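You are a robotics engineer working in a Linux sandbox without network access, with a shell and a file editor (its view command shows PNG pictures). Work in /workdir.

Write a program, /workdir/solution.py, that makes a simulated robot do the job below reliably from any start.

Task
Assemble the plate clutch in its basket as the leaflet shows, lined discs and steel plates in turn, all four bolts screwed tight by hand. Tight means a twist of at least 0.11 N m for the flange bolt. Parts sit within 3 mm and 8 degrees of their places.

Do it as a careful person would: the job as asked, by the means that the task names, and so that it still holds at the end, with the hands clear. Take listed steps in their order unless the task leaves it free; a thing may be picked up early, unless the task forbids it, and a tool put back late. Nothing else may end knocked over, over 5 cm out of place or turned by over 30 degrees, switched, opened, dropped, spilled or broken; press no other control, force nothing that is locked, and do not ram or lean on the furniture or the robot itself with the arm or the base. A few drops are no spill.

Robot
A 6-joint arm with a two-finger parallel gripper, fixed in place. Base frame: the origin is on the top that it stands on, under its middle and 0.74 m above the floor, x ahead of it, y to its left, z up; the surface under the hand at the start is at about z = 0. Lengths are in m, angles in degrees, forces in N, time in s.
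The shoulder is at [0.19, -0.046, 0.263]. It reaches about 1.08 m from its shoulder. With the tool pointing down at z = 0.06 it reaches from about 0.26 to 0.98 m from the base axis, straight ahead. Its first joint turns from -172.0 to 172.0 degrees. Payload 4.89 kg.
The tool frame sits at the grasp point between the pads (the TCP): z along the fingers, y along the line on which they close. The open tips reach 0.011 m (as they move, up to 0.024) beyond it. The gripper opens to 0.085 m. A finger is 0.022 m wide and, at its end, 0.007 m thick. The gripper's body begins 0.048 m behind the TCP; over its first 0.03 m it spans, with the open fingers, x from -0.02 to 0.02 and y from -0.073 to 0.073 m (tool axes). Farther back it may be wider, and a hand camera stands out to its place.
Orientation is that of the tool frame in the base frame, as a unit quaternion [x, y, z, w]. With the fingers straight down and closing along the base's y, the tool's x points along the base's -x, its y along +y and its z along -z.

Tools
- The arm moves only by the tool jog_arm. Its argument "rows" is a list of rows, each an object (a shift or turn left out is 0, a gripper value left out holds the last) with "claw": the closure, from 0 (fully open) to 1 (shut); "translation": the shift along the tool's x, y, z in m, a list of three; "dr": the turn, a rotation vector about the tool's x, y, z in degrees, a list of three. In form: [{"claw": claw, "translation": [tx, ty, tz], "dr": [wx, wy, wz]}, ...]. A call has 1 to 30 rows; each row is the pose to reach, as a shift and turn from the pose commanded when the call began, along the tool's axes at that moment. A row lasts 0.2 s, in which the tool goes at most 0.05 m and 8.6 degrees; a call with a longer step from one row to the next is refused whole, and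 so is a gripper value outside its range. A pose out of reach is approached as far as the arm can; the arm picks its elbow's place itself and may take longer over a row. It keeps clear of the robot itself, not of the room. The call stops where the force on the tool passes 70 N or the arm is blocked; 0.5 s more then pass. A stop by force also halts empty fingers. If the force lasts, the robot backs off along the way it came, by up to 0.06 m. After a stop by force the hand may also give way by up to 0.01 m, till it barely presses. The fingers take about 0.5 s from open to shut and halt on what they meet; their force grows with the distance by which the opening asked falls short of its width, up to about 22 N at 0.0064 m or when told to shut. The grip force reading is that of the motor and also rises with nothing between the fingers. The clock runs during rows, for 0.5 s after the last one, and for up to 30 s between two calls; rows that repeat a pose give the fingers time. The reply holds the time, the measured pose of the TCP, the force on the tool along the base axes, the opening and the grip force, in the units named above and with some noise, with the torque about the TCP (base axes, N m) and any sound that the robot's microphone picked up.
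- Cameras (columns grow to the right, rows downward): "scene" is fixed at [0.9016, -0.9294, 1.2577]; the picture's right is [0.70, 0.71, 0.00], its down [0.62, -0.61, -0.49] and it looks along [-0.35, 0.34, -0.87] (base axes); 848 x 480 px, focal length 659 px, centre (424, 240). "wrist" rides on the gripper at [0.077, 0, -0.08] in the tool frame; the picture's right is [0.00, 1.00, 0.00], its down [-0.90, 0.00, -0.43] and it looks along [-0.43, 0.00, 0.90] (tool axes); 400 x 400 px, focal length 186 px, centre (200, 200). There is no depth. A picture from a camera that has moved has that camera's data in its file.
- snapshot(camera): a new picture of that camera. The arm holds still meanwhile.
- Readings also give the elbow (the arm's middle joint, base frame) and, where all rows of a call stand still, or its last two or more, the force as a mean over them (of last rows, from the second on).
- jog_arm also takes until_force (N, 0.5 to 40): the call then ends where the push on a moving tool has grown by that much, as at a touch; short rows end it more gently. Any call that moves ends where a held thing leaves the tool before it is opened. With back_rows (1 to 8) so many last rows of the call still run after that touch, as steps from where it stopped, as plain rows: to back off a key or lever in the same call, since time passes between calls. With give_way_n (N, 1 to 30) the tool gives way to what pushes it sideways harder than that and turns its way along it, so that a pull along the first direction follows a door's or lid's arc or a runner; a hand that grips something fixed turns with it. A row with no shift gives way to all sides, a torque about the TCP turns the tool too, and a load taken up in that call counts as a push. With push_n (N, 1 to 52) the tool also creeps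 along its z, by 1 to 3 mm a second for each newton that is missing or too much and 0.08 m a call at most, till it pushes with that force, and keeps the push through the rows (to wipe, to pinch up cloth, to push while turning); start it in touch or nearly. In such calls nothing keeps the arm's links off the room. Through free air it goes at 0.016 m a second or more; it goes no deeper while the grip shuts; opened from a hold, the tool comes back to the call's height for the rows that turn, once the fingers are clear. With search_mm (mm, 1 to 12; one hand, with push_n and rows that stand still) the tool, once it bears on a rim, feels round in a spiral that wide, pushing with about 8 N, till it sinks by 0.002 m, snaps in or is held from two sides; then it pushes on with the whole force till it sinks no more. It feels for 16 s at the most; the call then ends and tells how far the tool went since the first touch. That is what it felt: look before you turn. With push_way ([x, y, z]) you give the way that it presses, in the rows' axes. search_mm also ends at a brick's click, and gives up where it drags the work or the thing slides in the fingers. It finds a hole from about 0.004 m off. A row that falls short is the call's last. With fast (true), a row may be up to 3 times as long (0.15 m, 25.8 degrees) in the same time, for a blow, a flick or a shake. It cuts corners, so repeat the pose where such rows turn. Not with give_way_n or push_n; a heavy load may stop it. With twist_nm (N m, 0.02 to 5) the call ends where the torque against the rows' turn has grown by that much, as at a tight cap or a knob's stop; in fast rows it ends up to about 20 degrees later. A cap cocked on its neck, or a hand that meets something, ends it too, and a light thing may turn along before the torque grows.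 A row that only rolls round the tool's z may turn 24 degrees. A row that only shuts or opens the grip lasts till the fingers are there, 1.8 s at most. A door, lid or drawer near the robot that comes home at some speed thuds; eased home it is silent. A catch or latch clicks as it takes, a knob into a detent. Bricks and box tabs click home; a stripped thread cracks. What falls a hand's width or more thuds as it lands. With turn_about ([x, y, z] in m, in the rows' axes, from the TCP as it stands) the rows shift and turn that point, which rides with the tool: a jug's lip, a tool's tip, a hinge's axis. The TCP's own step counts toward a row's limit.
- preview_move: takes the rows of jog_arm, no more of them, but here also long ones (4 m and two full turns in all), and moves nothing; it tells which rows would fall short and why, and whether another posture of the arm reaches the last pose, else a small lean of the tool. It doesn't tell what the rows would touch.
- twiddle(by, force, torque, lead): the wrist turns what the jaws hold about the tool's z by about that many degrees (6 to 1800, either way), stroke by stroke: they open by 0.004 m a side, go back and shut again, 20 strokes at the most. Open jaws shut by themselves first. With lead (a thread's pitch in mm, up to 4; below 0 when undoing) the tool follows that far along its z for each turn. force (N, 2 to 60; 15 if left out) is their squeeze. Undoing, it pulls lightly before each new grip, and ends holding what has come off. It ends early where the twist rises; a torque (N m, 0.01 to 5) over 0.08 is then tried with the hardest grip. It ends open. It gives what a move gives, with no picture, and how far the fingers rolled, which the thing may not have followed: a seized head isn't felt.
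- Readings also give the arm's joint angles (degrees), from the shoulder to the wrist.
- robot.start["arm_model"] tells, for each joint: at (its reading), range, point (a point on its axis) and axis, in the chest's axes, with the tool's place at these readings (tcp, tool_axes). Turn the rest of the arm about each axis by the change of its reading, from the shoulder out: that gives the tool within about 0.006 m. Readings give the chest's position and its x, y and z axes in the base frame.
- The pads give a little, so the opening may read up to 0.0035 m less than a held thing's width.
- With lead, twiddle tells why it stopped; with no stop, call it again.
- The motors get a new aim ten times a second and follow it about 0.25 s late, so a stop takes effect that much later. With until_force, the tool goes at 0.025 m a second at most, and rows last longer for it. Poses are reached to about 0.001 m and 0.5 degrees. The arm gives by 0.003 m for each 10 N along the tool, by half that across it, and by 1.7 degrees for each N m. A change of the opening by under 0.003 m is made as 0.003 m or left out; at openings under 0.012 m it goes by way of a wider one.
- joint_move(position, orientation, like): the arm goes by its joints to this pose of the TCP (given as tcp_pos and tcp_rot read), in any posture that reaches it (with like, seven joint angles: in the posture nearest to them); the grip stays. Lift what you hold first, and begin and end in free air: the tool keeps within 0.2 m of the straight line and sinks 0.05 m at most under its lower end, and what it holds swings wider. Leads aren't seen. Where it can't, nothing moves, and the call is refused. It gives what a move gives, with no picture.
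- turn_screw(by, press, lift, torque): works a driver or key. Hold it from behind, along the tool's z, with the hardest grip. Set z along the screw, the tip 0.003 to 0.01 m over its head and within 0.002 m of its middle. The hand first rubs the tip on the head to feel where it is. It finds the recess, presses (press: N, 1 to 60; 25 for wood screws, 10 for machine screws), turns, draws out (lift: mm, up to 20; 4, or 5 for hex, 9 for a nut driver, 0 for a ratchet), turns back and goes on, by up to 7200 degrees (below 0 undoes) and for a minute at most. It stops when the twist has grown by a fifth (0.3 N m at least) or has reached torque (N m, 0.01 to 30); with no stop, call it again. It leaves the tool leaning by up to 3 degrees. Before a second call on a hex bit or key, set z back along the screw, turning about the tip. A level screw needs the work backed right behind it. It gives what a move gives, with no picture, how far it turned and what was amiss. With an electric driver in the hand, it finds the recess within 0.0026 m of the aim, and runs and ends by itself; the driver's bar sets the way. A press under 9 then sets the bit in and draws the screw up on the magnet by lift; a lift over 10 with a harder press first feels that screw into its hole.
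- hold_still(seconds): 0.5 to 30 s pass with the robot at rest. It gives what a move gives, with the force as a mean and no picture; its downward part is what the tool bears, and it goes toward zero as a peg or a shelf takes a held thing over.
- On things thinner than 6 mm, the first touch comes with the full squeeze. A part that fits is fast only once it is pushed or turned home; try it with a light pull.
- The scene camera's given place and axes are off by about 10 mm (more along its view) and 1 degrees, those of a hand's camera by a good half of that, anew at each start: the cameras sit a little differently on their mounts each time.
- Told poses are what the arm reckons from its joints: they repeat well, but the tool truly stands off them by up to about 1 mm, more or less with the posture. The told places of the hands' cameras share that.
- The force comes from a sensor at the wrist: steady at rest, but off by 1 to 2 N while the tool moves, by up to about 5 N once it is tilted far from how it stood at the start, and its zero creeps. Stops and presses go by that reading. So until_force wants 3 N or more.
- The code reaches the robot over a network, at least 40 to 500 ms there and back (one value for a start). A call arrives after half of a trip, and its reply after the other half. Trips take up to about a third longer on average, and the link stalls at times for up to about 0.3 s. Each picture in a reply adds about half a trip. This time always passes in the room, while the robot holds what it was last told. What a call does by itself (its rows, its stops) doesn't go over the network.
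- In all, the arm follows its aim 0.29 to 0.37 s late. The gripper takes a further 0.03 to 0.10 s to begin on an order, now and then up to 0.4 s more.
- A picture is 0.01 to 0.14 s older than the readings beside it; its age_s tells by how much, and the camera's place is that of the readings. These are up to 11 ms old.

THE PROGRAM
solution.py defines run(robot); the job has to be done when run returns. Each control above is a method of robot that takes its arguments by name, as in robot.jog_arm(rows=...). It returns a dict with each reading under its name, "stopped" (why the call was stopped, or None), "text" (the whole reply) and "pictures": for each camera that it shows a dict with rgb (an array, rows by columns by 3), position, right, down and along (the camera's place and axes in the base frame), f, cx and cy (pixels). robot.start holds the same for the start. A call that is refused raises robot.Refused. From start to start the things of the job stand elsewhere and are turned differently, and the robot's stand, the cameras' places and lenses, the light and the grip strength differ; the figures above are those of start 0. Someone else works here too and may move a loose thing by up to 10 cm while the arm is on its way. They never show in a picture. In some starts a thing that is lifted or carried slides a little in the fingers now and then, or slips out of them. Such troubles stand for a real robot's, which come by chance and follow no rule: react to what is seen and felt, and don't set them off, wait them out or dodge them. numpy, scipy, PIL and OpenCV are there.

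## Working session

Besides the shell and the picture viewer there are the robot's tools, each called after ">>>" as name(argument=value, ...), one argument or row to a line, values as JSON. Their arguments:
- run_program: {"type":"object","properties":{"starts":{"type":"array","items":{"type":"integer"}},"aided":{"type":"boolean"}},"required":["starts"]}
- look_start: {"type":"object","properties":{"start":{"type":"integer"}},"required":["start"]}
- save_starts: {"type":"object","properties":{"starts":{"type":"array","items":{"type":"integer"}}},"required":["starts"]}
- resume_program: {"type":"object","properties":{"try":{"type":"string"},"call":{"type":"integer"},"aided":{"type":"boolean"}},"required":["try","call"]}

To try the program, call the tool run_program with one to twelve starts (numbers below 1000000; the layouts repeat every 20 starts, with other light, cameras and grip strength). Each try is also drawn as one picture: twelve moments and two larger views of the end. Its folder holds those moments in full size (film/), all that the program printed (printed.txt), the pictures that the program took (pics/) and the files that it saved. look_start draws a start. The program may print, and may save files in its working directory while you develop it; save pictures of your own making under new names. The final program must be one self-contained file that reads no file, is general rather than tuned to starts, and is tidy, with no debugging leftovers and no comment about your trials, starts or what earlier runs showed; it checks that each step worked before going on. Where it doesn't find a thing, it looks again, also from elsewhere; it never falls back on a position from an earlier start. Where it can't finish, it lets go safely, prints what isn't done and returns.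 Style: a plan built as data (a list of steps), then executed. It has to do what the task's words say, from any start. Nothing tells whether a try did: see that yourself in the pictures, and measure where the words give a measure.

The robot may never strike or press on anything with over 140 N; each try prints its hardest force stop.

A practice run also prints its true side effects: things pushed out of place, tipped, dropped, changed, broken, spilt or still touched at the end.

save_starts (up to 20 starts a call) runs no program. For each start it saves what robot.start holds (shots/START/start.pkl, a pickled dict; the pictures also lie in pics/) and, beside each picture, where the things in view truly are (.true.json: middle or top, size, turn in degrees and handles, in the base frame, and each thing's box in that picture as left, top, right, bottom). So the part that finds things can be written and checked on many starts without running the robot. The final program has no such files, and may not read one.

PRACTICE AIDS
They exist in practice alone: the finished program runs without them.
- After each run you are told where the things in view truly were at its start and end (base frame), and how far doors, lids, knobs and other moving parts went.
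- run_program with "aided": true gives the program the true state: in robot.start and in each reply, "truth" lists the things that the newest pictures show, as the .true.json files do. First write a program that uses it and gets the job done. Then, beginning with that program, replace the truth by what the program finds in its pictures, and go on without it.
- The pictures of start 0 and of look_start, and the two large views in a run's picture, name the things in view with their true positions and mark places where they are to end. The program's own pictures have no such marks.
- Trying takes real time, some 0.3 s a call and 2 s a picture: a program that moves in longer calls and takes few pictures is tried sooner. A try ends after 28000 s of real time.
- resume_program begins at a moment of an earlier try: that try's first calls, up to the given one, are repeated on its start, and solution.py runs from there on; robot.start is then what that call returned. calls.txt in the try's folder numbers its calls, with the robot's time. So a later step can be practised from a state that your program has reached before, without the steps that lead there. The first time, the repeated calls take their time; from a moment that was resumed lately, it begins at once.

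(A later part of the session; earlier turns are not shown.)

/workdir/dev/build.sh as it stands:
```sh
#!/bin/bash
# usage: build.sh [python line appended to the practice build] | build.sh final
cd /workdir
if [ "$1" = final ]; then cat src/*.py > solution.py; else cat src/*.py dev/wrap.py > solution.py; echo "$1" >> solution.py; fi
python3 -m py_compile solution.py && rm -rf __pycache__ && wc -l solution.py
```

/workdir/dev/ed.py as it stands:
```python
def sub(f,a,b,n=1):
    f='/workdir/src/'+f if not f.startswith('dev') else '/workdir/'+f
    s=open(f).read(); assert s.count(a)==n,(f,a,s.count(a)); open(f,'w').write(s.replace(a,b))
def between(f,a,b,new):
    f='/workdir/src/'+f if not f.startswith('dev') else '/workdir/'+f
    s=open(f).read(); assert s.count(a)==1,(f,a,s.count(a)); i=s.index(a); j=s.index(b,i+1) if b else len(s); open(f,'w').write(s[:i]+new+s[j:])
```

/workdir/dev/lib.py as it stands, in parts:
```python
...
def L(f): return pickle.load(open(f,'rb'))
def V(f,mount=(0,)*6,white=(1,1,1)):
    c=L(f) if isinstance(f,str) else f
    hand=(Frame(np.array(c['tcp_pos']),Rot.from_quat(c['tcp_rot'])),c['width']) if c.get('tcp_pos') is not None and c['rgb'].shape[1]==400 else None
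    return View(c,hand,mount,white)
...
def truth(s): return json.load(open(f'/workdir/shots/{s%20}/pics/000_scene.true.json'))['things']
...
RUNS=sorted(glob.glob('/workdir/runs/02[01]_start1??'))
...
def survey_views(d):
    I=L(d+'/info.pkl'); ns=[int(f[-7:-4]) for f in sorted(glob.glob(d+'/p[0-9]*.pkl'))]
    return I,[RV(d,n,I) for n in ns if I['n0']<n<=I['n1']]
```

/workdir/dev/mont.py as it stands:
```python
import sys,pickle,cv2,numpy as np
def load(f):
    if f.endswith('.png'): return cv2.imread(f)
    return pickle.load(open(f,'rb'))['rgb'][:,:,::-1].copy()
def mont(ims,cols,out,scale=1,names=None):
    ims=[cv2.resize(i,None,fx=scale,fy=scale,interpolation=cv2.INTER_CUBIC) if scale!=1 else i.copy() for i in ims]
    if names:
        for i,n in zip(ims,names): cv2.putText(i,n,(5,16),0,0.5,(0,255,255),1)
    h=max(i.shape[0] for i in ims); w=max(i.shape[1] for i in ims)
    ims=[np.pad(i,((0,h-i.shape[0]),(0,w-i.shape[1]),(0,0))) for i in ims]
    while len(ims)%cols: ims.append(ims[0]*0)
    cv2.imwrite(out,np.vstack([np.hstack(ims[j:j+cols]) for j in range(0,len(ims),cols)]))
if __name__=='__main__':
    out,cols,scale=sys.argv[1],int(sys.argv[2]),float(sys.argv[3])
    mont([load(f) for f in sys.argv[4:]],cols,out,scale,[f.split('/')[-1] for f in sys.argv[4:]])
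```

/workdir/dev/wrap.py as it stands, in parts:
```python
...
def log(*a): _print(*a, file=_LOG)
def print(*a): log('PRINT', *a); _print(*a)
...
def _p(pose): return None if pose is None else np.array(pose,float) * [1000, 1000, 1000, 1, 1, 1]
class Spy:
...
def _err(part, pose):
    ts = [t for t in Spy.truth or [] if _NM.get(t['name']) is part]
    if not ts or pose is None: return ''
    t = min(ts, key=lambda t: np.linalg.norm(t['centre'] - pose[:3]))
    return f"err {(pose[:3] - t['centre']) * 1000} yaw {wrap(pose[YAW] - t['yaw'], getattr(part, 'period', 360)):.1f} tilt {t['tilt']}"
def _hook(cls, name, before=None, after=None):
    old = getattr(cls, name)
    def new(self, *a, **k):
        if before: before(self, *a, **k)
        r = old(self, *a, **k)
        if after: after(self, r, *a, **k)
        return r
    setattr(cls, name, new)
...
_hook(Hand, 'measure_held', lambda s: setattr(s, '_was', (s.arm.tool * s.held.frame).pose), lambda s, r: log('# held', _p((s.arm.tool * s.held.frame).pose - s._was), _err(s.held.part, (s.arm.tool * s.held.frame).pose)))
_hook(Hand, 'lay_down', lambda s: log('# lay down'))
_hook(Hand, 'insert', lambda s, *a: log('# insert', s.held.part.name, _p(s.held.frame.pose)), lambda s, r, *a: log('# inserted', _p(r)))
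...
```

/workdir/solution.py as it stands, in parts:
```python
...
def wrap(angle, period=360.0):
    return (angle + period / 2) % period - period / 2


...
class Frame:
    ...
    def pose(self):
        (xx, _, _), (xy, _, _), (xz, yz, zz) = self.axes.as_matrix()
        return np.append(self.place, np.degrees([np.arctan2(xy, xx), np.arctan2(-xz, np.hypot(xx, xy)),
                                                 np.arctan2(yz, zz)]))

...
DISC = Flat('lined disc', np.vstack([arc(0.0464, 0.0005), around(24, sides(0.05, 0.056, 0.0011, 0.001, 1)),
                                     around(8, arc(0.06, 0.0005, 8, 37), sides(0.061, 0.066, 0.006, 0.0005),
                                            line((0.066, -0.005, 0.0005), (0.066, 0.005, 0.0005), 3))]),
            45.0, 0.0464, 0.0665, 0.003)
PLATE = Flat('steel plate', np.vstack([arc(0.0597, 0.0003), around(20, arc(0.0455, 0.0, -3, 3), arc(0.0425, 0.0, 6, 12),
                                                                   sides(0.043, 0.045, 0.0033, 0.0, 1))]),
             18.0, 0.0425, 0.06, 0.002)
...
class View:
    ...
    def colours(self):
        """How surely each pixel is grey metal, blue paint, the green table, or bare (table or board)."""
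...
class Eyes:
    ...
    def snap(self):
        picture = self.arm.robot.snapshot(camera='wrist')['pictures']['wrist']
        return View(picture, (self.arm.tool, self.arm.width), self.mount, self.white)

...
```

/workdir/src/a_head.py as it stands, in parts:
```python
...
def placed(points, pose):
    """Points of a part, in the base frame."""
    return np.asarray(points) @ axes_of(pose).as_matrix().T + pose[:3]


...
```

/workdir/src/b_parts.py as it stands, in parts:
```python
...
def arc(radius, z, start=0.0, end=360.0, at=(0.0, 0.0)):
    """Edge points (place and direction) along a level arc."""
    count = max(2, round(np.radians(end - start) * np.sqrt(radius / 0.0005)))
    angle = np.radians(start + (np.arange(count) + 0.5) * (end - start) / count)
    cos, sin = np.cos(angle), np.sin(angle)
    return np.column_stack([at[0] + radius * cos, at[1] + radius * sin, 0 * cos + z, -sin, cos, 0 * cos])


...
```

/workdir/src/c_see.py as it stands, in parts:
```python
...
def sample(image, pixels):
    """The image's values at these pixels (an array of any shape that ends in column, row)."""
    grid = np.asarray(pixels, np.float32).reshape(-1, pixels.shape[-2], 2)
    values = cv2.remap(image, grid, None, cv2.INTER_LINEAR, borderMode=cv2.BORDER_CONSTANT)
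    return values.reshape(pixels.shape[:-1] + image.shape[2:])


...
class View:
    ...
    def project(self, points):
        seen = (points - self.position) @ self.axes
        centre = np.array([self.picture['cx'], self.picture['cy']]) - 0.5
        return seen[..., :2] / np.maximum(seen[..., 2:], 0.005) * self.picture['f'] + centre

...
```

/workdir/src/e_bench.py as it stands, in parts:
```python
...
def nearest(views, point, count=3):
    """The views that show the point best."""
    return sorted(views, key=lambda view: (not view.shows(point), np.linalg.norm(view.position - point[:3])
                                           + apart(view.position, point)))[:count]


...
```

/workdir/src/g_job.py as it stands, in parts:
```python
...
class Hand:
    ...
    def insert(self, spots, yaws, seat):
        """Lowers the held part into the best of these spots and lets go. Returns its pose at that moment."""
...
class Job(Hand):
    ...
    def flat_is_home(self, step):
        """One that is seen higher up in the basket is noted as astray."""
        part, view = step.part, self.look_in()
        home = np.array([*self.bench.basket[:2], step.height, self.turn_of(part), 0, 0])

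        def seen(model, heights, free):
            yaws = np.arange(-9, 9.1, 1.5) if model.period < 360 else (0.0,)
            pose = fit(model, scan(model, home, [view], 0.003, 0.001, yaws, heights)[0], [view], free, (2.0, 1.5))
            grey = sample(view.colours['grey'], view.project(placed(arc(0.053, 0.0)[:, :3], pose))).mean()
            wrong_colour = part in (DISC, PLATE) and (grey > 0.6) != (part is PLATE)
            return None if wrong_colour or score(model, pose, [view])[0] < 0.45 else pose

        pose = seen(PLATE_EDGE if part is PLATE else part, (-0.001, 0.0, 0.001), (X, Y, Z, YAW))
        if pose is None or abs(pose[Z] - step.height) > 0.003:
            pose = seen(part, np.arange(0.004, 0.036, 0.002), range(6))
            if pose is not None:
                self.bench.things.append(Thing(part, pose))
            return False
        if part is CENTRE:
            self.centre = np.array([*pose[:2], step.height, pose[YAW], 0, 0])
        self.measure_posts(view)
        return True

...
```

```bash
cd /workdir && python3 - <<'E'
import sys; sys.path.insert(0,'dev')
from lib import *
d='runs/022_start100'
S=L(d+'/state04.pkl')
for n in (65,82,93,181):
    v=V(d+f'/p{n:03d}.pkl',S['mount'],S['white'])
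    px=v.project(placed(arc(0.053, 0.0)[:, :3], np.array([*S['basket'][:2],0.055,0,0,0])))
    print(n,np.median(sample(v.tones,px),0).round(3),np.median(sample(v.rgb,px),0).round(0))
# loose rings under other light
for d in RUNS:
    I,views=survey_views(d); T=truth(int(d[-3:])); out=[]
    for name in ('lined disc','toothed steel plate'):
        t=[t for t in T if t['name']==name][0]; v=nearest(views,np.array(t['centre']),1)[0]
        px=v.project(placed(arc(0.053, 0.0)[:, :3], np.array([*t['centre'],0,0,0])))
        rgb=np.median(sample(v.rgb,px),0)
        out.append((np.median(sample(v.tones,px),0).round(2).tolist(),round(float((rgb[0]-rgb[1])/(rgb[0]+rgb[1])),3)))
    print(d[-3:],out)
E
```

```text
65 [4.657 0.043 0.021] [89. 86. 82.]
82 [ 4.131  0.184 -0.024] [47. 40. 35.]
93 [ 4.149  0.178 -0.022] [49. 40. 37.]
181 [4.694 0.039 0.022] [90. 91. 86.]
117 [([4.260000228881836, 0.36000001430511475, -0.03999999910593033], 0.157), ([4.840000152587891, 0.05999999865889549, 0.019999999552965164], 0.001)]
100 [([4.539999961853027, 0.3100000023841858, -0.03999999910593033], 0.132), ([5.199999809265137, 0.05999999865889549, 0.029999999329447746], 0.003)]
101 [([4.769999980926514, 0.3199999928474426, -0.03999999910593033], 0.128), ([5.360000133514404, 0.05000000074505806, 0.019999999552965164], 0.002)]
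102 [([4.369999885559082, 0.3199999928474426, -0.03999999910593033], 0.137), ([5.010000228881836, 0.05000000074505806, 0.029999999329447746], 0.003)]
103 [([4.380000114440918, 0.28999999165534973, -0.029999999329447746], 0.135), ([5.03000020980835, 0.05000000074505806, 0.029999999329447746], 0.0)]
108 [([4.360000133514404, 0.3100000023841858, -0.029999999329447746], 0.131), ([5.050000190734863, 0.05999999865889549, 0.029999999329447746], -0.002)]
110 [([4.409999847412109, 0.28999999165534973, -0.05000000074505806], 0.153), ([4.949999809265137, -0.009999999776482582, 0.019999999552965164], -0.015)]
112 [([4.489999771118164, 0.3199999928474426, -0.03999999910593033], 0.133), ([5.150000095367432, 0.05000000074505806, 0.019999999552965164], -0.001)]
116 [([4.429999828338623, 0.3100000023841858, -0.029999999329447746], 0.129), ([5.050000190734863, 0.07000000029802322, 0.029999999329447746], 0.008)]
119 [([4.539999961853027, 0.30000001192092896, -0.03999999910593033], 0.133), ([5.090000152587891, 0.05999999865889549, 0.029999999329447746], 0.003)]
```

```bash
cd /workdir && ls -l --time-style=full-iso runs/022_start100/{solution.py,p004.pkl,p082.pkl,p196.pkl,film.png,log.txt} | cut -c30-; python3 - <<'E'
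exec(open('dev/ed.py').read())
sub('g_job.py',"""            grey = sample(view.colours['grey'], view.project(placed(arc(0.053, 0.0)[:, :3], pose))).mean()
            wrong_colour = part in (DISC, PLATE) and (grey > 0.6) != (part is PLATE)
""","""            red, green, _ = np.median(sample(view.rgb, view.project(placed(arc(0.053, 0.0)[:, :3], pose))), axis=0)
            wrong_colour = part in (DISC, PLATE) and (red > 1.09 * green) != (part is DISC)
""")
sub('g_job.py',"if pose is None or abs(pose[Z] - step.height) > 0.003:","if pose is None or pose[Z] > step.height + 0.003:")
sub('dev/wrap.py',"_hook(Hand, 'lay_down'","""def _peek(s):
    if s.held and isinstance(s.held.part, Turned) and getattr(s, '_peek', False):
        s._peek = False; s.eyes.snap(); pose = (s.arm.tool * s.held.frame).pose
        log('# small held', _p(pose), _err(s.held.part, pose))
_hook(Hand, 'check_hold', after=lambda s, r: _peek(s))
_hook(Hand, 'insert', lambda s, *a: setattr(s, '_peek', Spy.truth is not None))
_hook(Hand, 'abandon', lambda s: log('# abandon'))
_hook(Job, 'coax', lambda s, r: log('# coax'))
_hook(Hand, 'lay_down'""")
E
dev/build.sh "UNTIL = 99"
```

```text
562 1970-01-01 00:00:00.000000000 +0000 runs/022_start100/film.png
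612 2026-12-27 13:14:03.526732059 +0000 runs/022_start100/log.txt
702 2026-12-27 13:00:55.045217103 +0000 runs/022_start100/p004.pkl
702 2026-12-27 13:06:25.981001156 +0000 runs/022_start100/p082.pkl
702 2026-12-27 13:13:59.913433945 +0000 runs/022_start100/p196.pkl
658 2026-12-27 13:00:46.178338211 +0000 runs/022_start100/solution.py
1747 solution.py
```

>>> run_program(
  starts=[100,102,103,108,116,117],
  aided=true,
)

```text
start 100: the program ran to its end; ended at 639 s after 358 calls; force stops 0; side effects: none; picture: runs/023_start100/film.png
truly, at the start (base frame, m): centre washer middle [0.547, -0.33, 0.021], turned 90.0 degrees; splined centre middle [0.517, -0.435, 0.032], turned 90.0 degrees; lined disc middle [0.337, -0.576, 0.026], turned 90.0 degrees; toothed steel plate middle [0.337, -0.154, 0.025], turned 90.0 degrees; lined disc middle [0.337, -0.72, 0.026], turned 90.0 degrees; toothed steel plate middle [0.337, -0.01, 0.025], turned 90.0 degrees; lined disc middle [0.507, -0.576, 0.026], turned 90.0 degrees; toothed steel plate middle [0.507, -0.154, 0.025], turned 90.0 degrees; lined disc middle [0.507, -0.72, 0.026], turned 90.0 degrees; push piece middle [0.591, -0.274, 0.03], turned -41.0 degrees; spring cover middle [0.507, -0.01, 0.027], turned 90.0 degrees; blue spring middle [0.424, -0.475, 0.027], turned 90.0 degrees; blue spring middle [0.376, -0.475, 0.027], turned 90.0 degrees; blue spring middle [0.328, -0.475, 0.027], turned 90.0 degrees; blue spring middle [0.262, -0.474, 0.027], turned -6.0 degrees; flange bolt middle [0.466, -0.286, 0.022], turned -96.0 degrees
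truly, at the end (base frame, m): splined centre middle [0.347, -0.365, 0.068], turned 90.0 degrees; lined disc middle [0.347, -0.365, 0.063], turned 90.0 degrees; toothed steel plate middle [0.353, -0.1, 0.02], turned -100.0 degrees; toothed steel plate middle [0.347, -0.365, 0.06], turned -36.0 degrees; lined disc middle [0.507, -0.72, 0.026], turned 90.0 degrees; push piece middle [0.591, -0.274, 0.03], turned -41.0 degrees; spring cover middle [0.507, -0.01, 0.027], turned 90.0 degrees; blue spring middle [0.424, -0.475, 0.027], turned 90.0 degrees; blue spring middle [0.376, -0.475, 0.027], turned 90.0 degrees; blue spring middle [0.328, -0.475, 0.027], turned 90.0 degrees; blue spring middle [0.262, -0.474, 0.027], turned -6.0 degrees; flange bolt middle [0.461, -0.287, 0.022], turned -153.0 degrees; flange bolt middle [0.396, -0.255, 0.026], turned 90.0 degrees; flange bolt middle [0.348, -0.255, 0.026], turned 90.0 degrees; flange bolt middle [0.3, -0.255, 0.026], turned 90.0 degrees; plate clutch leaflet middle [0.112, -0.443, 0.133], turned 88.0 degrees
steel plate 3: the fingers do not hold the steel plate
steel plate 3: the fingers do not hold the steel plate
steel plate 3: the fingers met something on the way to the steel plate
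steel plate 3: the fingers met something on the way to the steel plate
steel plate 3: the steel plate is not where it was seen
steel plate 3: the fingers do not hold the steel plate
LEFT ['steel plate 3'] time 639.3

start 102: the program ran to its end; ended at 596 s after 338 calls; force stops 0; side effects: none; picture: runs/023_start102/film.png
truly, at the start (base frame, m): centre washer middle [0.497, -0.38, 0.021], turned 90.0 degrees; splined centre middle [0.467, -0.485, 0.032], turned 90.0 degrees; lined disc middle [0.287, -0.626, 0.026], turned 90.0 degrees; toothed steel plate middle [0.287, -0.204, 0.025], turned 90.0 degrees; lined disc middle [0.287, -0.77, 0.026], turned 90.0 degrees; toothed steel plate middle [0.287, -0.06, 0.025], turned 90.0 degrees; lined disc middle [0.457, -0.626, 0.026], turned 90.0 degrees; toothed steel plate middle [0.457, -0.204, 0.025], turned 90.0 degrees; lined disc middle [0.457, -0.77, 0.026], turned 90.0 degrees; push piece middle [0.448, -0.365, 0.03], turned 19.0 degrees; spring cover middle [0.457, -0.06, 0.027], turned 90.0 degrees; blue spring middle [0.374, -0.525, 0.027], turned 90.0 degrees; blue spring middle [0.326, -0.525, 0.027], turned 90.0 degrees; blue spring middle [0.278, -0.525, 0.027], turned 90.0 degrees; blue spring middle [0.23, -0.525, 0.027], turned 90.0 degrees; flange bolt middle [0.439, -0.307, 0.022], turned -168.0 degrees
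truly, at the end (base frame, m): splined centre middle [0.297, -0.415, 0.068], turned 90.0 degrees; lined disc middle [0.298, -0.415, 0.063], turned 135.0 degrees; toothed steel plate middle [0.302, -0.154, 0.02], turned 3.0 degrees; toothed steel plate middle [0.296, -0.415, 0.06], turned 90.0 degrees; lined disc middle [0.457, -0.77, 0.026], turned 90.0 degrees; push piece middle [0.448, -0.365, 0.03], turned 19.0 degrees; spring cover middle [0.457, -0.06, 0.027], turned 90.0 degrees; blue spring middle [0.374, -0.525, 0.027], turned 90.0 degrees; blue spring middle [0.326, -0.525, 0.027], turned 90.0 degrees; blue spring middle [0.278, -0.525, 0.027], turned 90.0 degrees; blue spring middle [0.23, -0.525, 0.027], turned 90.0 degrees; flange bolt middle [0.439, -0.312, 0.022], turned -112.0 degrees; flange bolt middle [0.398, -0.373, 0.022], turned 117.0 degrees; flange bolt middle [0.298, -0.305, 0.026], turned 90.0 degrees; flange bolt middle [0.25, -0.305, 0.026], turned 90.0 degrees; plate clutch leaflet middle [0.05, -0.474, 0.133], turned 85.0 degrees
steel plate 3: the part slipped out of the fingers
steel plate 3: the steel plate is not where it was seen
steel plate 3: the steel plate is not where it was seen
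steel plate 3: the steel plate is not where it was seen
steel plate 3: the steel plate is not where it was seen
steel plate 3: the steel plate is not where it was seen
LEFT ['steel plate 3'] time 595.6

start 103: the program ran to its end; ended at 786 s after 444 calls; force stops 0; side effects: none; picture: runs/023_start103/film.png
truly, at the start (base frame, m): centre washer middle [0.497, -0.38, 0.021], turned 90.0 degrees; splined centre middle [0.467, -0.485, 0.032], turned 90.0 degrees; lined disc middle [0.287, -0.626, 0.026], turned 90.0 degrees; toothed steel plate middle [0.287, -0.204, 0.025], turned 90.0 degrees; lined disc middle [0.287, -0.77, 0.026], turned 90.0 degrees; toothed steel plate middle [0.287, -0.06, 0.025], turned 90.0 degrees; lined disc middle [0.457, -0.626, 0.026], turned 90.0 degrees; toothed steel plate middle [0.457, -0.204, 0.025], turned 90.0 degrees; lined disc middle [0.457, -0.77, 0.026], turned 90.0 degrees; push piece middle [0.45, -0.323, 0.03], turned -86.0 degrees; spring cover middle [0.457, -0.06, 0.027], turned 90.0 degrees; blue spring middle [0.374, -0.525, 0.027], turned 90.0 degrees; blue spring middle [0.414, -0.346, 0.027], turned 90.0 degrees; blue spring middle [0.278, -0.525, 0.027], turned 90.0 degrees; blue spring middle [0.341, -0.533, 0.027], turned -45.0 degrees; flange bolt middle [0.403, -0.381, 0.022], turned 26.0 degrees
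truly, at the end (base frame, m): splined centre middle [0.297, -0.415, 0.068], turned 89.0 degrees; lined disc middle [0.297, -0.415, 0.063], turned 135.0 degrees; toothed steel plate middle [0.271, -0.156, 0.025], turned 49.0 degrees; toothed steel plate middle [0.297, -0.415, 0.06], turned 89.0 degrees; lined disc middle [0.457, -0.77, 0.026], turned 90.0 degrees; push piece middle [0.45, -0.323, 0.03], turned -86.0 degrees; spring cover middle [0.457, -0.06, 0.027], turned 90.0 degrees; blue spring middle [0.374, -0.525, 0.027], turned 90.0 degrees; blue spring middle [0.414, -0.346, 0.027], turned 90.0 degrees; blue spring middle [0.278, -0.525, 0.027], turned 90.0 degrees; blue spring middle [0.341, -0.533, 0.027], turned -45.0 degrees; flange bolt middle [0.402, -0.376, 0.022], turned 83.0 degrees; flange bolt middle [0.346, -0.305, 0.026], turned 90.0 degrees; flange bolt middle [0.298, -0.305, 0.026], turned 90.0 degrees; flange bolt middle [0.165, -0.286, 0.007], turned 16.0 degrees; basket on its holder middle [0.297, -0.415, 0.046], turned 90.0 degrees
lined disc 1: the lined disc is not to be seen on the fingers
lined disc 1: the lined disc is not to be seen on the fingers
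lined disc 1: the lined disc is not to be seen on the fingers
lined disc 1: the lined disc is not to be seen on the fingers
steel plate 1: the fingers do not hold the steel plate
steel plate 3: no steel plate is to be seen
steel plate 3: no steel plate is to be seen
steel plate 3: no steel plate is to be seen
steel plate 3: no steel plate is to be seen
steel plate 3: no steel plate is to be seen
steel plate 3: no steel plate is to be seen
LEFT ['steel plate 3'] time 785.5

start 108: the program ran to its end; ended at 476 s after 314 calls; force stops 0; side effects: none; picture: runs/023_start108/film.png
truly, at the start (base frame, m): centre washer middle [0.547, -0.38, 0.021], turned 90.0 degrees; splined centre middle [0.547, -0.478, 0.032], turned 180.0 degrees; lined disc middle [0.337, -0.626, 0.026], turned 90.0 degrees; toothed steel plate middle [0.337, -0.204, 0.025], turned 90.0 degrees; lined disc middle [0.337, -0.77, 0.026], turned 90.0 degrees; toothed steel plate middle [0.337, -0.06, 0.025], turned 90.0 degrees; lined disc middle [0.507, -0.626, 0.026], turned 90.0 degrees; toothed steel plate middle [0.507, -0.204, 0.025], turned 90.0 degrees; lined disc middle [0.507, -0.77, 0.026], turned 90.0 degrees; push piece middle [0.585, -0.331, 0.03], turned 62.0 degrees; spring cover middle [0.507, -0.06, 0.027], turned 90.0 degrees; blue spring middle [0.424, -0.525, 0.027], turned 90.0 degrees; blue spring middle [0.476, -0.35, 0.027], turned -51.0 degrees; blue spring middle [0.328, -0.525, 0.027], turned 90.0 degrees; blue spring middle [0.28, -0.525, 0.027], turned 90.0 degrees; flange bolt middle [0.458, -0.392, 0.022], turned 74.0 degrees
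truly, at the end (base frame, m): splined centre middle [0.347, -0.415, 0.068], turned 180.0 degrees; lined disc middle [0.347, -0.415, 0.063], turned 90.0 degrees; toothed steel plate middle [0.514, -0.157, 0.023], turned 87.0 degrees; toothed steel plate middle [0.347, -0.416, 0.06], turned 90.0 degrees; lined disc middle [0.507, -0.77, 0.026], turned 90.0 degrees; push piece middle [0.585, -0.331, 0.03], turned 62.0 degrees; spring cover middle [0.507, -0.051, 0.027], turned 90.0 degrees; blue spring middle [0.424, -0.525, 0.027], turned 90.0 degrees; blue spring middle [0.476, -0.35, 0.027], turned -51.0 degrees; blue spring middle [0.328, -0.525, 0.027], turned 90.0 degrees; blue spring middle [0.28, -0.525, 0.027], turned 90.0 degrees; flange bolt middle [0.463, -0.391, 0.022], turned 18.0 degrees; flange bolt middle [0.396, -0.305, 0.026], turned 90.0 degrees; flange bolt middle [0.329, -0.28, 0.021], turned -17.0 degrees; flange bolt middle [0.257, -0.305, 0.022], turned -144.0 degrees; plate clutch leaflet middle [0.112, -0.502, 0.133], turned 91.0 degrees
steel plate 3: the steel plate is not where it was seen
steel plate 3: no steel plate is to be seen
steel plate 3: no steel plate is to be seen
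steel plate 3: the fingers do not hold the steel plate
steel plate 3: the fingers do not hold the steel plate
steel plate 3: the fingers do not hold the steel plate
LEFT ['steel plate 3'] time 475.6

start 116: the program ran to its end; ended at 484 s after 315 calls; force stops 0; side effects: none; picture: runs/023_start116/film.png
truly, at the start (base frame, m): centre washer middle [0.547, -0.33, 0.021], turned 90.0 degrees; splined centre middle [0.517, -0.435, 0.032], turned 90.0 degrees; lined disc middle [0.337, -0.576, 0.026], turned 90.0 degrees; toothed steel plate middle [0.337, -0.154, 0.025], turned 90.0 degrees; lined disc middle [0.337, -0.72, 0.026], turned 90.0 degrees; toothed steel plate middle [0.337, -0.01, 0.025], turned 90.0 degrees; lined disc middle [0.507, -0.576, 0.026], turned 90.0 degrees; toothed steel plate middle [0.507, -0.154, 0.025], turned 90.0 degrees; lined disc middle [0.507, -0.72, 0.026], turned 90.0 degrees; push piece middle [0.535, -0.286, 0.03], turned -165.0 degrees; spring cover middle [0.507, -0.01, 0.027], turned 90.0 degrees; blue spring middle [0.395, -0.481, 0.027], turned -102.0 degrees; blue spring middle [0.485, -0.343, 0.027], turned 171.0 degrees; blue spring middle [0.447, -0.346, 0.027], turned 165.0 degrees; blue spring middle [0.28, -0.475, 0.027], turned 90.0 degrees; flange bolt middle [0.495, -0.306, 0.022], turned -44.0 degrees
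truly, at the end (base frame, m): splined centre middle [0.347, -0.365, 0.068], turned 90.0 degrees; lined disc middle [0.347, -0.365, 0.063], turned 90.0 degrees; toothed steel plate middle [0.332, -0.096, 0.02], turned 31.0 degrees; toothed steel plate middle [0.347, -0.364, 0.06], turned 90.0 degrees; lined disc middle [0.507, -0.72, 0.026], turned 90.0 degrees; push piece middle [0.535, -0.286, 0.03], turned -165.0 degrees; spring cover middle [0.507, -0.01, 0.027], turned 90.0 degrees; blue spring middle [0.395, -0.481, 0.027], turned -102.0 degrees; blue spring middle [0.485, -0.343, 0.027], turned 171.0 degrees; blue spring middle [0.447, -0.346, 0.027], turned 165.0 degrees; blue spring middle [0.28, -0.475, 0.027], turned 90.0 degrees; flange bolt middle [0.495, -0.306, 0.022], turned -44.0 degrees; flange bolt middle [0.396, -0.255, 0.026], turned 90.0 degrees; flange bolt middle [0.348, -0.255, 0.026], turned 90.0 degrees; flange bolt middle [0.224, -0.201, 0.01], turned -65.0 degrees; plate clutch leaflet middle [0.114, -0.374, 0.133], turned 87.0 degrees
steel plate 3: the steel plate is not to be seen on the fingers
steel plate 3: the steel plate is not where it was seen
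steel plate 3: the steel plate is not where it was seen
steel plate 3: the steel plate is not where it was seen
steel plate 3: the steel plate is not where it was seen
steel plate 3: the steel plate is not where it was seen
LEFT ['steel plate 3'] time 484.2

start 117: the program ran to its end; ended at 598 s after 330 calls; force stops 0; side effects: none; picture: runs/023_start117/film.png
truly, at the start (base frame, m): centre washer middle [0.447, -0.38, 0.021], turned 90.0 degrees; splined centre middle [0.437, -0.475, 0.032], turned -3.0 degrees; lined disc middle [0.237, -0.626, 0.026], turned 90.0 degrees; toothed steel plate middle [0.237, -0.204, 0.025], turned 90.0 degrees; lined disc middle [0.237, -0.77, 0.026], turned 90.0 degrees; toothed steel plate middle [0.237, -0.06, 0.025], turned 90.0 degrees; lined disc middle [0.407, -0.626, 0.026], turned 90.0 degrees; toothed steel plate middle [0.407, -0.204, 0.025], turned 90.0 degrees; lined disc middle [0.407, -0.77, 0.026], turned 90.0 degrees; push piece middle [0.38, -0.355, 0.03], turned -70.0 degrees; spring cover middle [0.407, -0.06, 0.027], turned 90.0 degrees; blue spring middle [0.324, -0.525, 0.027], turned 90.0 degrees; blue spring middle [0.276, -0.525, 0.027], turned 90.0 degrees; blue spring middle [0.161, -0.532, 0.027], turned -24.0 degrees; blue spring middle [0.344, -0.426, 0.027], turned -80.0 degrees; flange bolt middle [0.344, -0.305, 0.026], turned 90.0 degrees
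truly, at the end (base frame, m): splined centre middle [0.247, -0.415, 0.068], turned 0.0 degrees; toothed steel plate middle [0.39, -0.156, 0.029], turned 121.0 degrees; lined disc middle [0.237, -0.77, 0.026], turned 90.0 degrees; toothed steel plate middle [0.405, -0.153, 0.03], turned 107.0 degrees; lined disc middle [0.248, -0.415, 0.058], turned 90.0 degrees; toothed steel plate middle [0.247, -0.415, 0.056], turned -36.0 degrees; lined disc middle [0.407, -0.77, 0.026], turned 90.0 degrees; push piece middle [0.38, -0.355, 0.03], turned -70.0 degrees; spring cover middle [0.407, -0.06, 0.027], turned 90.0 degrees; blue spring middle [0.324, -0.525, 0.027], turned 90.0 degrees; blue spring middle [0.276, -0.525, 0.027], turned 90.0 degrees; blue spring middle [0.161, -0.532, 0.027], turned -24.0 degrees; blue spring middle [0.344, -0.426, 0.027], turned -80.0 degrees; flange bolt middle [0.344, -0.305, 0.026], turned 90.0 degrees; flange bolt middle [0.296, -0.305, 0.026], turned 90.0 degrees; flange bolt middle [0.248, -0.305, 0.026], turned 90.0 degrees
lined disc 1: the lined disc is not to be seen on the fingers
steel plate 1: the fingers do not hold the steel plate
steel plate 2: no steel plate is to be seen
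steel plate 2: no steel plate is to be seen
steel plate 2: no steel plate is to be seen
steel plate 2: no steel plate is to be seen
steel plate 2: no steel plate is to be seen
steel plate 2: no steel plate is to be seen
LEFT ['steel plate 2'] time 598.1
```

```bash
cd /workdir; cat > dev/lg.sh <<'E'
#!/bin/bash
# lg.sh run step-name-pattern [lines] : log from that step on
grep -A${3:-40} -m1 "$2" /workdir/runs/$1/log.txt | grep -v 'preview every\|SNAP' | sed 's/stopped in row [0-9]*: the force on the tool changed.*/TOUCH/; s/  */ /g' | cut -c1-${4:-170}
E
chmod +x dev/lg.sh; dev/lg.sh 023_start100 'STEP steel plate 3' 24; dev/lg.sh 023_start102 'STEP steel plate 3' 16;  dev/lg.sh 023_start116 'STEP steel plate 3' 34
```

```text
#### STEP steel plate 3 150
# take steel plate [338. -11.7 25. -0. 0. 0. ] awk 0.0 side 60 tilt 0 room 3.6
152 t257 1 [ 270.7 -365.7 164.8] s0 l0 j101 F [0.2, -0.4, -0.3] Tz -0.01 w49.7 g0
153 t261 13 [382.1 -37.6 77.5] s60 l0 j90 F [0.7, -0.2, 0.1] Tz 0.02 w33.6 g0
# confirm [337.8 -11.1 25. 0.3 0. 0. ] err [ 0.8 -1.1 0. ] yaw 0.3 tilt 0
155 t262 1 [382.7 -36.8 77.7] s60 l0 j89 F [0.3, -0.2, 0.1] Tz 0.02 w33.6 g0
156 t265 7 until=4.0 [382.7 -36.6 43.4] s60 l0 j89 F [0.3, -0.1, 0.0] Tz 0.02 w33.6 g0
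157 t267 2 [382.7 -36.5 43.2] s60 l0 j89 F [0.1, -0.2, 0.3] Tz 0.02 w19.6 g0
158 t268 2 [382.6 -36.5 43.3] s60 l0 j89 F [0.0, -0.4, -0.3] Tz 0.01 w17.3 g25
159 t270 5 [382.8 -36.7 165. ] s60 l0 j89 F [0.3, -0.1, -1.5] Tz 0.01 w17.3 g24
# lay down
161 t274 14 [ 336.7 -155.3 63.3] s0 l1 j125 F [0.2, -0.1, 0.0] Tz 0.01 w17.3 g24
162 t275 1 [ 336.6 -155.2 63.1] s0 l0 j125 F [0.1, -0.1, -0.3] Tz 0.03 w17.3 g25
163 t278 11 until=3.0 [ 336. -155. 43.1] s0 l0 j125 F [0.3, -0.7, -0.2] Tz 0.02 w17.3 g24 TOUCH
164 t280 3 [ 335.9 -154.9 42.9] s0 l0 j125 F [0.1, -0.5, -0.4] Tz 0.03 w29.9 g0
165 t282 5 [ 335.9 -154.1 145.3] s0 l0 j125 F [-0.5, 0.3, -0.5] Tz -0.01 w29.9 g0
166 t284 6 [ 269.3 -162.2 150. ] s0 l0 j111 F [0.9, -0.2, -0.5] Tz 0.0 w85.1 g0
# survey
168 t289 16 [ 303.5 -666.4 191.2] s0 l0 j99 F [0.5, 0.2, -0.4] Tz 0.0 w85.1 g0
170 t292 7 [ 300.4 -465.8 189.5] s1 l0 j102 F [-0.1, -0.7, -0.2] Tz 0.02 w85.1 g0
#### STEP steel plate 3 147
# take steel plate [288.6 -59.6 25. -0.1 0. 0. ] awk 0.0 side 75 tilt 0 room 10.0
149 t251 1 [ 220.3 -414.1 165.2] s0 l0 j94 F [0.4, 0.1, 0.0] Tz -0.02 w50.4 g0
150 t255 15 [339.5 -72.5 78.6] s75 l0 j63 F [-0.1, -0.1, 0.5] Tz 0.0 w34.4 g0
# confirm [287.9 -59.8 25. -0.1 0. 0. ] err [0.9 0.2 0. ] yaw -0.1 tilt 0
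152 t256 1 [338. -73.9 78.5] s75 l0 j63 F [0.1, 0.3, 0.3] Tz -0.01 w34.4 g0
153 t258 8 until=4.0 [337.2 -73.6 43.5] s75 l0 j63 F [0.4, -0.6, 0.7] Tz -0.01 w34.4 g0
154 t260 2 [337.2 -73.6 43.4] s75 l0 j63 F [0.1, -0.2, 0.1] Tz -0.01 w20.4 g0
155 t261 2 [337.2 -73.6 43.4] s75 l0 j63 F [-0.1, 0.5, 2.3] Tz -0.05 w17.6 g27
156 t263 5 [337.5 -73.6 165.4] s75 l0 j63 F [0.2, -0.1, -1.4] Tz -0.04 w17.6 g27
# lay down
158 t268 16 [ 287.9 -203.4 64.1] s-0 l0 j112 F [0.2, -0.1, -0.9] Tz 0.0 w17.6 g27
159 t271 11 until=3.0 [ 288.8 -204.9 43.4] s-1 l0 j113 F [-0.1, 0.3, -0.4] Tz -0.01 w17.6 g27 TOUCH
160 t273 3 [ 288.9 -205. 43.4] s-1 l0 j113 F [0.4, 0.3, 0.4] Tz -0.02 w29.6 g0
#### STEP steel plate 3 148
149 preview would fall short: row 5, 6, 7 (row 5: joint 6 at its end (1 is at the shoulder); short by 0.023 m and 83.0 deg
# take steel plate [337.2 -10.8 25. 0. 0. 0. ] awk 0.0 side 60 tilt 0 room 3.3
151 t220 1 [ 269.6 -365.4 164.9] s0 l0 j101 F [0.2, -0.3, -0.8] Tz -0.02 w50.0 g0
152 t224 13 [382.6 -36.6 78.9] s60 l0 j89 F [0.1, -0.3, 0.5] Tz 0.01 w34.0 g0
# confirm [337. -10.6 25. 0.2 0. 0. ] err [ 0. -0.6 0. ] yaw 0.2 tilt 0
154 t225 1 [381.7 -36.2 78.9] s60 l0 j90 F [0.0, 0.0, 0.2] Tz -0.01 w34.0 g0
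155 t227 8 until=4.0 [381.8 -36.3 43.7] s60 l0 j90 F [0.1, -0.5, 1.0] Tz 0.01 w34.0 g0
156 t228 2 [381.8 -36.3 43.7] s60 l0 j90 F [-0.3, -0.3, 0.9] Tz 0.0 w20.0 g0
157 t230 2 [381.8 -36.3 43.7] s60 l0 j90 F [-0.1, -0.6, 0.6] Tz 0.0 w17.2 g44
158 t232 5 [381.7 -36.2 165.2] s60 l0 j90 F [-0.2, 0.0, -0.4] Tz -0.02 w17.2 g44
# lay down
160 t235 14 [ 336.6 -154.1 64.6] s-0 l0 j126 F [-0.3, -0.2, 0.2] Tz 0.01 w17.2 g44
161 t238 11 until=3.0 [ 337.6 -155.4 43.3] s0 l1 j126 F [-0.1, -0.5, 0.1] Tz 0.01 w17.2 g44 TOUCH
162 t240 3 [ 337.6 -155.4 43.2] s0 l1 j126 F [-0.2, -0.7, 0.1] Tz 0.01 w30.4 g0
163 t242 5 [ 337.3 -155.1 145.4] s0 l1 j126 F [-0.5, -0.3, -0.2] Tz -0.01 w30.4 g0
164 t244 6 [ 270.9 -162.8 150.2] s0 l0 j112 F [0.1, -0.4, 0.2] Tz 0.0 w85.2 g0
# survey
166 t248 16 [ 299.1 -665.9 188.7] s0 l0 j98 F [0.1, 0.2, 0.6] Tz -0.01 w85.2 g0
168 t250 7 [ 301. -465.3 190.4] s-0 l0 j103 F [-0.3, -1.0, 0.1] Tz 0.0 w85.2 g0
170 t253 7 [ 298.9 -265.3 188.9] s0 l0 j110 F [-0.6, -0.5, 0.0] Tz 0.0 w85.2 g0
172 t255 7 [315.5 -69.9 190.7] s0 l0 j134 F [-0.5, -0.8, 0.1] Tz -0.01 w85.2 g0
174 t257 6 [469.6 -65.4 190. ] s0 l0 j152 F [-0.7, 0.1, 0.1] Tz -0.01 w85.2 g0
176 t260 7 [ 468.2 -265.5 191.3] s-0 l0 j131 F [0.0, 0.4, 0.3] Tz 0.01 w85.2 g0
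178 t262 7 [ 470.7 -465.3 190.6] s0 l0 j119 F [-0.4, 0.3, 0.0] Tz -0.01 w85.2 g0
```

```bash
cd /workdir && for s in 103 117 108; do echo == $s; grep '^#\|PRINT' runs/023_start$s/log.txt | grep -v '# things\|# survey\|# centre\|# inserted\|# insert ' | sed 's/  */ /g' | cut -c1-130 | sed -n '12,62p' | head -34; done
```

```text
== 103
# held [-0.2 -0.6 -0.2 0. 0.2 0.2] err [-0.5 0. -0.4] yaw 0.9 tilt 0
# check True [([0.297, -0.415, 0.068], 0)] []
#### STEP lined disc 1 63
# take lined disc [ 285.8 -627.1 25.5 -0.2 0. 0. ] awk 0.0 side -0 tilt 0 room 3.0
# confirm [ 286.1 -626.8 25.5 -0.1 0. 0. ] err [-0.9 -0.8 -0.5] yaw -0.1 tilt 0
# abandon
PRINT lined disc 1: the lined disc is not to be seen on the fingers
# check False [] []
# take lined disc [ 285.6 -627.4 25.5 -0.2 0. 0. ] awk 0.0 side -0 tilt 0 room 3.2
# confirm [ 285.5 -626.9 25.5 -0.1 0. 0. ] err [-1.5 0.1 -0.5] yaw -0.1 tilt 0
# abandon
PRINT lined disc 1: the lined disc is not to be seen on the fingers
# check False [] []
# take lined disc [ 285. -628.2 25.5 0.2 0. 0. ] awk 0.0 side 0 tilt 0 room 3.8
# confirm [ 284.8 -627.9 25.5 0.4 0. 0. ] err [-1.2 -0.9 -0.5] yaw 0.4 tilt 0
# abandon
PRINT lined disc 1: the lined disc is not to be seen on the fingers
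# check False [] []
# take lined disc [ 284.9 -628.5 25.5 0.4 0. 0. ] awk 0.0 side 0 tilt 0 room 3.8
# confirm [ 284.7 -627.9 25.5 0.4 0. 0. ] err [-1.3 -0.9 -0.5] yaw -0.6 tilt 0
# abandon
PRINT lined disc 1: the lined disc is not to be seen on the fingers
# check False [] []
# take lined disc [ 284.2 -628.7 25.5 0.3 0. 0. ] awk 0.0 side 0 tilt 0 room 4.5
# confirm [ 284.4 -628.3 25.5 0.4 0. 0. ] err [-0.6 -0.3 -0.5] yaw 0.4 tilt 0
# held [ 2.3 -0.2 10.2 0. 0.2 -0.1] err [ 2. -0.4 3.8] yaw -0.2 tilt 3
# check True [([0.297, -0.415, 0.054], 0)] []
#### STEP steel plate 1 213
# take steel plate [ 286.6 -204.6 25. -0.1 0. 0. ] awk 0.0 side -0 tilt 0 room 3.2
# confirm [ 286.1 -204.6 25. -0.2 0. 0. ] err [-0.9 -0.6 0. ] yaw -0.2 tilt 0
# abandon
PRINT steel plate 1: the fingers do not hold the steel plate
# check False [] []
# take steel plate [ 286.4 -203.7 25. 0.4 0. 0. ] awk 0.0 side 60 tilt 0 room 3.6
== 117
# held [-0.6 -0.1 -0.6 0. 0.2 -0.2] err [-1. -0.1 -0.7] yaw -0.2 tilt 0
# check True [([0.247, -0.415, 0.068], 0)] []
#### STEP lined disc 1 66
# take lined disc [ 236.3 -626.6 25.5 0.1 0. 0. ] awk 0.0 side 0 tilt 0 room 3.8
# confirm [ 236.4 -626.3 25.5 0.1 0. 0. ] err [-0.6 -0.3 -0.5] yaw 0.1 tilt 0
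# abandon
PRINT lined disc 1: the lined disc is not to be seen on the fingers
# check False [] []
# take lined disc [ 235.7 -627.7 25.5 0.5 0. 0. ] awk 0.0 side 1 tilt 0 room 4.1
# confirm [ 235.7 -627.4 25.5 0.5 0. 0. ] err [-0.3 -0.4 -0.5] yaw 0.5 tilt 0
# held [ 2.3 0.3 9.9 0. -0. 0.2] err [1.9 0.2 3.9] yaw 0.1 tilt 4
# check True [([0.248, -0.415, 0.054], 0)] []
#### STEP steel plate 1 116
# take steel plate [ 406.3 -204.3 25. 0.1 0. 0. ] awk 0.0 side 0 tilt 0 room 3.3
# confirm [ 406.2 -204.5 25. 0.1 0. 0. ] err [-0.8 -0.5 0. ] yaw 0.1 tilt 0
# abandon
PRINT steel plate 1: the fingers do not hold the steel plate
# check False [] []
# take steel plate [ 406.2 -204.8 25. 0.2 0. 0. ] awk 0.0 side 120 tilt 0 room 3.8
# confirm [ 406.3 -204.8 25. 0.3 0. 0. ] err [-0.7 -0.8 0. ] yaw 0.3 tilt 0
# held [-0.1 0.2 -0.7 1. -0. -0.4] err [-0.5 -0.3 -1.1] yaw 0.1 tilt 0
# check True [([0.247, -0.415, 0.056], 0)] []
#### STEP lined disc 2 161
# take lined disc [ 406.4 -626.4 25.5 0.1 0. 0. ] awk 0.0 side 0 tilt 0 room 3.6
# confirm [ 406.6 -626.4 25.5 0. 0. 0. ] err [-0.4 -0.4 -0.5] yaw 0.0 tilt 0
# held [ 0.5 -1.9 8.2 -1.5 0. -0. ] err [ 0.4 -2. 2.3] yaw -1.5 tilt 3
# check True [([0.248, -0.415, 0.054], 0), ([0.248, -0.415, 0.058], 0)] []
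#### STEP steel plate 2 178
# take steel plate [ 236.8 -204.7 25. 0.1 0. 0. ] awk 0.0 side -15 tilt 0 room 8.8
# confirm [ 236.2 -204.5 25. 0.1 0. 0. ] err [-0.8 -0.5 0. ] yaw 0.1 tilt 0
# lay down
# take steel plate [237.3 -61.4 25. 0.1 0. 0. ] awk 1.3 side -15 tilt 20 room 7.6
# confirm [236.1 -60.5 25. 0.1 0. 0. ] err [-0.9 -0.5 0. ] yaw 0.1 tilt 0
# lay down
== 108
# held [ 0.1 -0.2 -0.7 0. 0. 0. ] err [-1.1 0.5 -0.6] yaw 0.0 tilt 0
# check True [([0.347, -0.415, 0.068], 0)] []
#### STEP lined disc 1 63
# take lined disc [ 335.8 -625.6 25.5 -0. 0. 0. ] awk 0.0 side -0 tilt 0 room 3.8
# confirm [ 336.3 -625.7 25.5 -0.1 0. 0. ] err [-0.7 0.3 -0.5] yaw -0.1 tilt 0
# held [-0. -0.2 3.7 0.1 0.2 -0.2] err [-0. 0.1 -2. ] yaw -0.0 tilt 3
# check True [([0.347, -0.415, 0.054], 0)] []
#### STEP steel plate 1 81
# take steel plate [ 336. -203.4 25. 0. 0. 0. ] awk 0.0 side 0 tilt 0 room 3.6
# confirm [ 336.1 -203.7 25. -0.1 0. 0. ] err [-0.9 0.3 0. ] yaw -0.1 tilt 0
# held [-0.4 -0.2 -0.7 0.3 -0. -0.1] err [-1.2 -0.2 -0.3] yaw 0.2 tilt 0
# check True [([0.347, -0.416, 0.056], 0)] []
#### STEP lined disc 2 99
# take lined disc [ 505.4 -625.4 25.5 0. 0. 0. ] awk 0.0 side 0 tilt 0 room 4.2
# confirm [ 506.4 -625.7 25.5 0.1 0. 0. ] err [-0.6 0.3 -0.5] yaw 0.1 tilt 0
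# held [-0.4 -0.5 3.4 -0.6 0.2 -0.2] err [-0.4 0.1 -2. ] yaw 0.1 tilt 3
# check True [([0.347, -0.415, 0.054], 0), ([0.347, -0.415, 0.058], 0)] []
#### STEP steel plate 2 116
# take steel plate [ 505.7 -203.6 25. 0. 0. 0. ] awk 0.0 side 0 tilt 0 room 4.0
# confirm [ 505.9 -203.9 25. -0.1 0. 0. ] err [-1.1 0.1 0. ] yaw -0.1 tilt 0
# held [ 0.4 -0.3 -0.9 0.4 0.1 -0.1] err [-0.7 0. -0.7] yaw -0.1 tilt 0
# check True [([0.347, -0.416, 0.056], 0), ([0.347, -0.416, 0.06], 0)] []
#### STEP lined disc 3 132
# take lined disc [ 335.7 -769.4 25.5 0. 0. 0. ] awk 0.0 side 0 tilt 0 room 3.8
# confirm [ 336.6 -769.7 25.5 -0.1 0. 0. ] err [-0.4 0.3 -0.5] yaw -0.1 tilt 0
# held [-0.3 -0.1 -0. -2. -0. 0.1] err [-0.5 -0.2 0.3] yaw -0.1 tilt 0
# check True [([0.347, -0.415, 0.054], 0), ([0.347, -0.415, 0.063], 0), ([0.347, -0.415, 0.058], 0)] []
#### STEP steel plate 3 150
# take steel plate [336.1 -60. 25. -0. 0. 0. ] awk 0.0 side -0 tilt 0 room 3.7
# confirm [336. -59.9 25. 0. 0. 0. ] err [-1. 0.1 0. ] yaw 0.0 tilt 0
# lay down
# take steel plate [ 505.4 -152.4 18.8 1. 0. 0. ] awk 0.0 side 1 tilt 0 room 5.9
# confirm None 
PRINT steel plate 3: the steel plate is not where it was seen
```

```bash
cd /workdir && dev/lg.sh 023_start103 'STEP lined disc 1' 14;  dev/lg.sh 023_start103 'STEP steel plate 1' 13; dev/lg.sh 023_start117 'STEP steel plate 1' 13; for s in 100 102 103 108 116 117; do echo $s $(grep -A3 '^# insert \(lined\|steel\)' runs/023_start$s/log.txt | grep -o 'w[0-9.]* g' | tr -d 'g\n') '| washer' $(grep -m1 -o 'w3[78][0-9.]* g[1-9][0-9]*' runs/023_start$s/log.txt); done;  python3 - <<'E'
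import sys; sys.path.insert(0,'dev')
from lib import *
import re
for s in (100,102,103,108,116,117):
    d=f'runs/023_start{s}'; ls=open(d+'/log.txt').read().split('\n'); out=[]
    for i,l in enumerate(ls):
        if l.startswith('# insert lined') or l.startswith('# insert steel'):
            n=next(int(x.split()[0]) for x in ls[i:] if x.endswith('SNAP')); c=L(d+f'/p{n:03d}.pkl')
            t=max([t for t in c['truth'] if 'disc' in t['name'] or 'steel' in t['name']],key=lambda t:t['centre'][2])
            o=(np.array(t['centre'])-c['tcp_pos'])*1000
            out.append(f"{n}{l[9]} {o[0]:.0f},{o[1]:.0f},{o[2]:.0f} t{t['tilt']}")
    print(s,' | '.join(out))
E
```

```text
#### STEP lined disc 1 63
# take lined disc [ 285.8 -627.1 25.5 -0.2 0. 0. ] awk 0.0 side -0 tilt 0 room 3.0
65 t119 1 [ 218.4 -415.7 164.9] s0 l0 j93 F [0.1, 0.3, -0.1] Tz -0.01 w50.0 g0
66 t122 11 [ 285.8 -627.5 66.3] s-0 l0 j99 F [-0.2, 1.0, 0.2] Tz 0.0 w66.0 g0
# confirm [ 286.1 -626.8 25.5 -0.1 0. 0. ] err [-0.9 -0.8 -0.5] yaw -0.1 tilt 0
68 t123 1 [ 286. -626.6 66.6] s0 l0 j98 F [0.3, 0.7, 0.7] Tz -0.01 w66.0 g0
69 t126 7 until=4.0 [ 286. -626.7 32.1] s0 l0 j98 F [0.1, 0.6, 0.9] Tz 0.01 w66.0 g0
70 t127 2 [ 286. -626.7 32. ] s0 l0 j98 F [0.1, 0.7, 0.7] Tz 0.0 w86.7 g0
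71 t129 6 [ 285.8 -626.2 165. ] s0 l0 j98 F [0.0, 0.3, -0.3] Tz -0.02 w86.7 g0
# insert lined disc [ 0.1 0. 6.5 0.2 0.1 -180. ]
73 t132 9 [ 295.5 -415. 128.6] s0 l0 j103 F [0.3, 0.9, 0.6] Tz 0.01 w86.7 g0
#### STEP steel plate 1 213
# take steel plate [ 286.6 -204.6 25. -0.1 0. 0. ] awk 0.0 side -0 tilt 0 room 3.2
215 t384 1 [ 218.8 -415.2 165.5] s0 l0 j94 F [0.3, 0.5, 0.3] Tz -0.03 w50.0 g0
216 t387 11 [ 286.9 -204.8 68. ] s-0 l0 j112 F [0.0, 0.0, 0.9] Tz 0.01 w58.1 g0
# confirm [ 286.1 -204.6 25. -0.2 0. 0. ] err [-0.9 -0.6 0. ] yaw -0.2 tilt 0
218 t388 1 [ 286.9 -204.7 68. ] s-0 l0 j112 F [-0.1, 0.0, 0.9] Tz 0.0 w58.1 g0
219 t391 7 until=4.0 [ 286.5 -204.7 33.5] s0 l0 j112 F [0.1, -0.1, 1.6] Tz -0.01 w58.1 g0
220 t393 2 [ 286.5 -205.3 36.1] s-0 l0 j112 F [-0.8, 1.0, 12.6] Tz -0.02 w69.7 g2
# abandon
221 t395 3 [ 286.6 -204.6 37.2] s-0 l0 j112 F [0.6, 1.2, 7.2] Tz -0.01 w64.3 g1
PRINT steel plate 1: the fingers do not hold the steel plate
222 t397 6 [ 286.3 -204. 165.5] s0 l0 j112 F [-0.3, 1.2, 0.3] Tz -0.04 w63.9 g0
#### STEP steel plate 1 116
# take steel plate [ 406.3 -204.3 25. 0.1 0. 0. ] awk 0.0 side 0 tilt 0 room 3.3
118 t214 1 [ 169.1 -415.3 164.3] s-0 l0 j87 F [0.9, 0.2, -0.4] Tz 0.0 w50.1 g0
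119 t218 14 [ 405.1 -203.6 67.3] s0 l0 j130 F [0.5, 0.2, 0.5] Tz 0.02 w57.9 g0
# confirm [ 406.2 -204.5 25. 0.1 0. 0. ] err [-0.8 -0.5 0. ] yaw 0.1 tilt 0
121 t219 1 [ 407.2 -204.4 67.2] s0 l0 j130 F [0.3, -0.1, -0.1] Tz 0.02 w57.9 g0
122 t222 7 until=4.0 [ 407.2 -204.9 33.6] s0 l0 j130 F [0.8, 0.4, 0.3] Tz 0.02 w57.9 g0
123 t224 2 [ 406.8 -205.2 34.3] s0 l0 j130 F [0.2, 0.2, 2.8] Tz 0.0 w75.6 g0
# abandon
124 t225 3 [ 407.3 -205.4 37.3] s0 l0 j130 F [0.2, 0.5, 2.9] Tz -0.03 w64.8 g0
PRINT steel plate 1: the fingers do not hold the steel plate
125 t228 6 [ 406.8 -204.7 165. ] s0 l0 j130 F [0.7, 0.3, 0.0] Tz -0.02 w64.8 g0
100 w86.5 w79.1 w86.7 w78.9 w87.2 | washer w37.5 g25
102 w86.1 w78.3 w86.3 w78.8 w86.7 | washer w37.6 g21
103 w86.7 w86.7 w87.0 w87.0 w86.7 w78.5 w86.7 w79.2 w86.7 | washer w38.1 g24
108 w86.4 w78.8 w86.8 w79.2 w85.6 | washer w38.0 g28
116 w85.6 w79.6 w86.0 w79.2 w86.4 w78.4 | washer w38.0 g43
117 w86.1 w86.4 w79.2 w86.1 | washer w37.5 g29
100 74l -1,-0,-1 t3 | 90s 1,-0,-9 t0 | 108l 0,0,-1 t3 | 126s 1,0,-8 t0 | 144l -0,0,0 t1
102 73l -1,-0,-1 t1 | 90s -2,-0,-9 t0 | 108l -0,-0,0 t1 | 124s -0,0,-9 t0 | 140l -1,-0,0 t1
103 74l 1,0,-1 t4 | 106l 1,-0,0 t4 | 140l 0,0,0 t4 | 174l 1,0,-0 t4 | 207l 0,0,0 t3 | 251s 1,-1,-9 t2 | 268l 1,1,-0 t0 | 284s 1,1,-9 t0 | 301l -0,-1,0 t1
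108 74l -0,-0,-1 t3 | 92s 1,0,-9 t0 | 109l 1,-1,-1 t3 | 126s 1,-0,-8 t0 | 143l 0,0,-7 t0
116 73l 0,-0,-2 t3 | 90s -1,-0,-8 t0 | 108l -1,-0,-2 t3 | 125s 0,0,-9 t0 | 143l -0,-0,-0 t4 | 191s -1,0,-67 t0
117 77l 0,0,-1 t4 | 110l 1,0,0 t4 | 154s 1,0,-8 t0 | 172l -1,0,-1 t3
```

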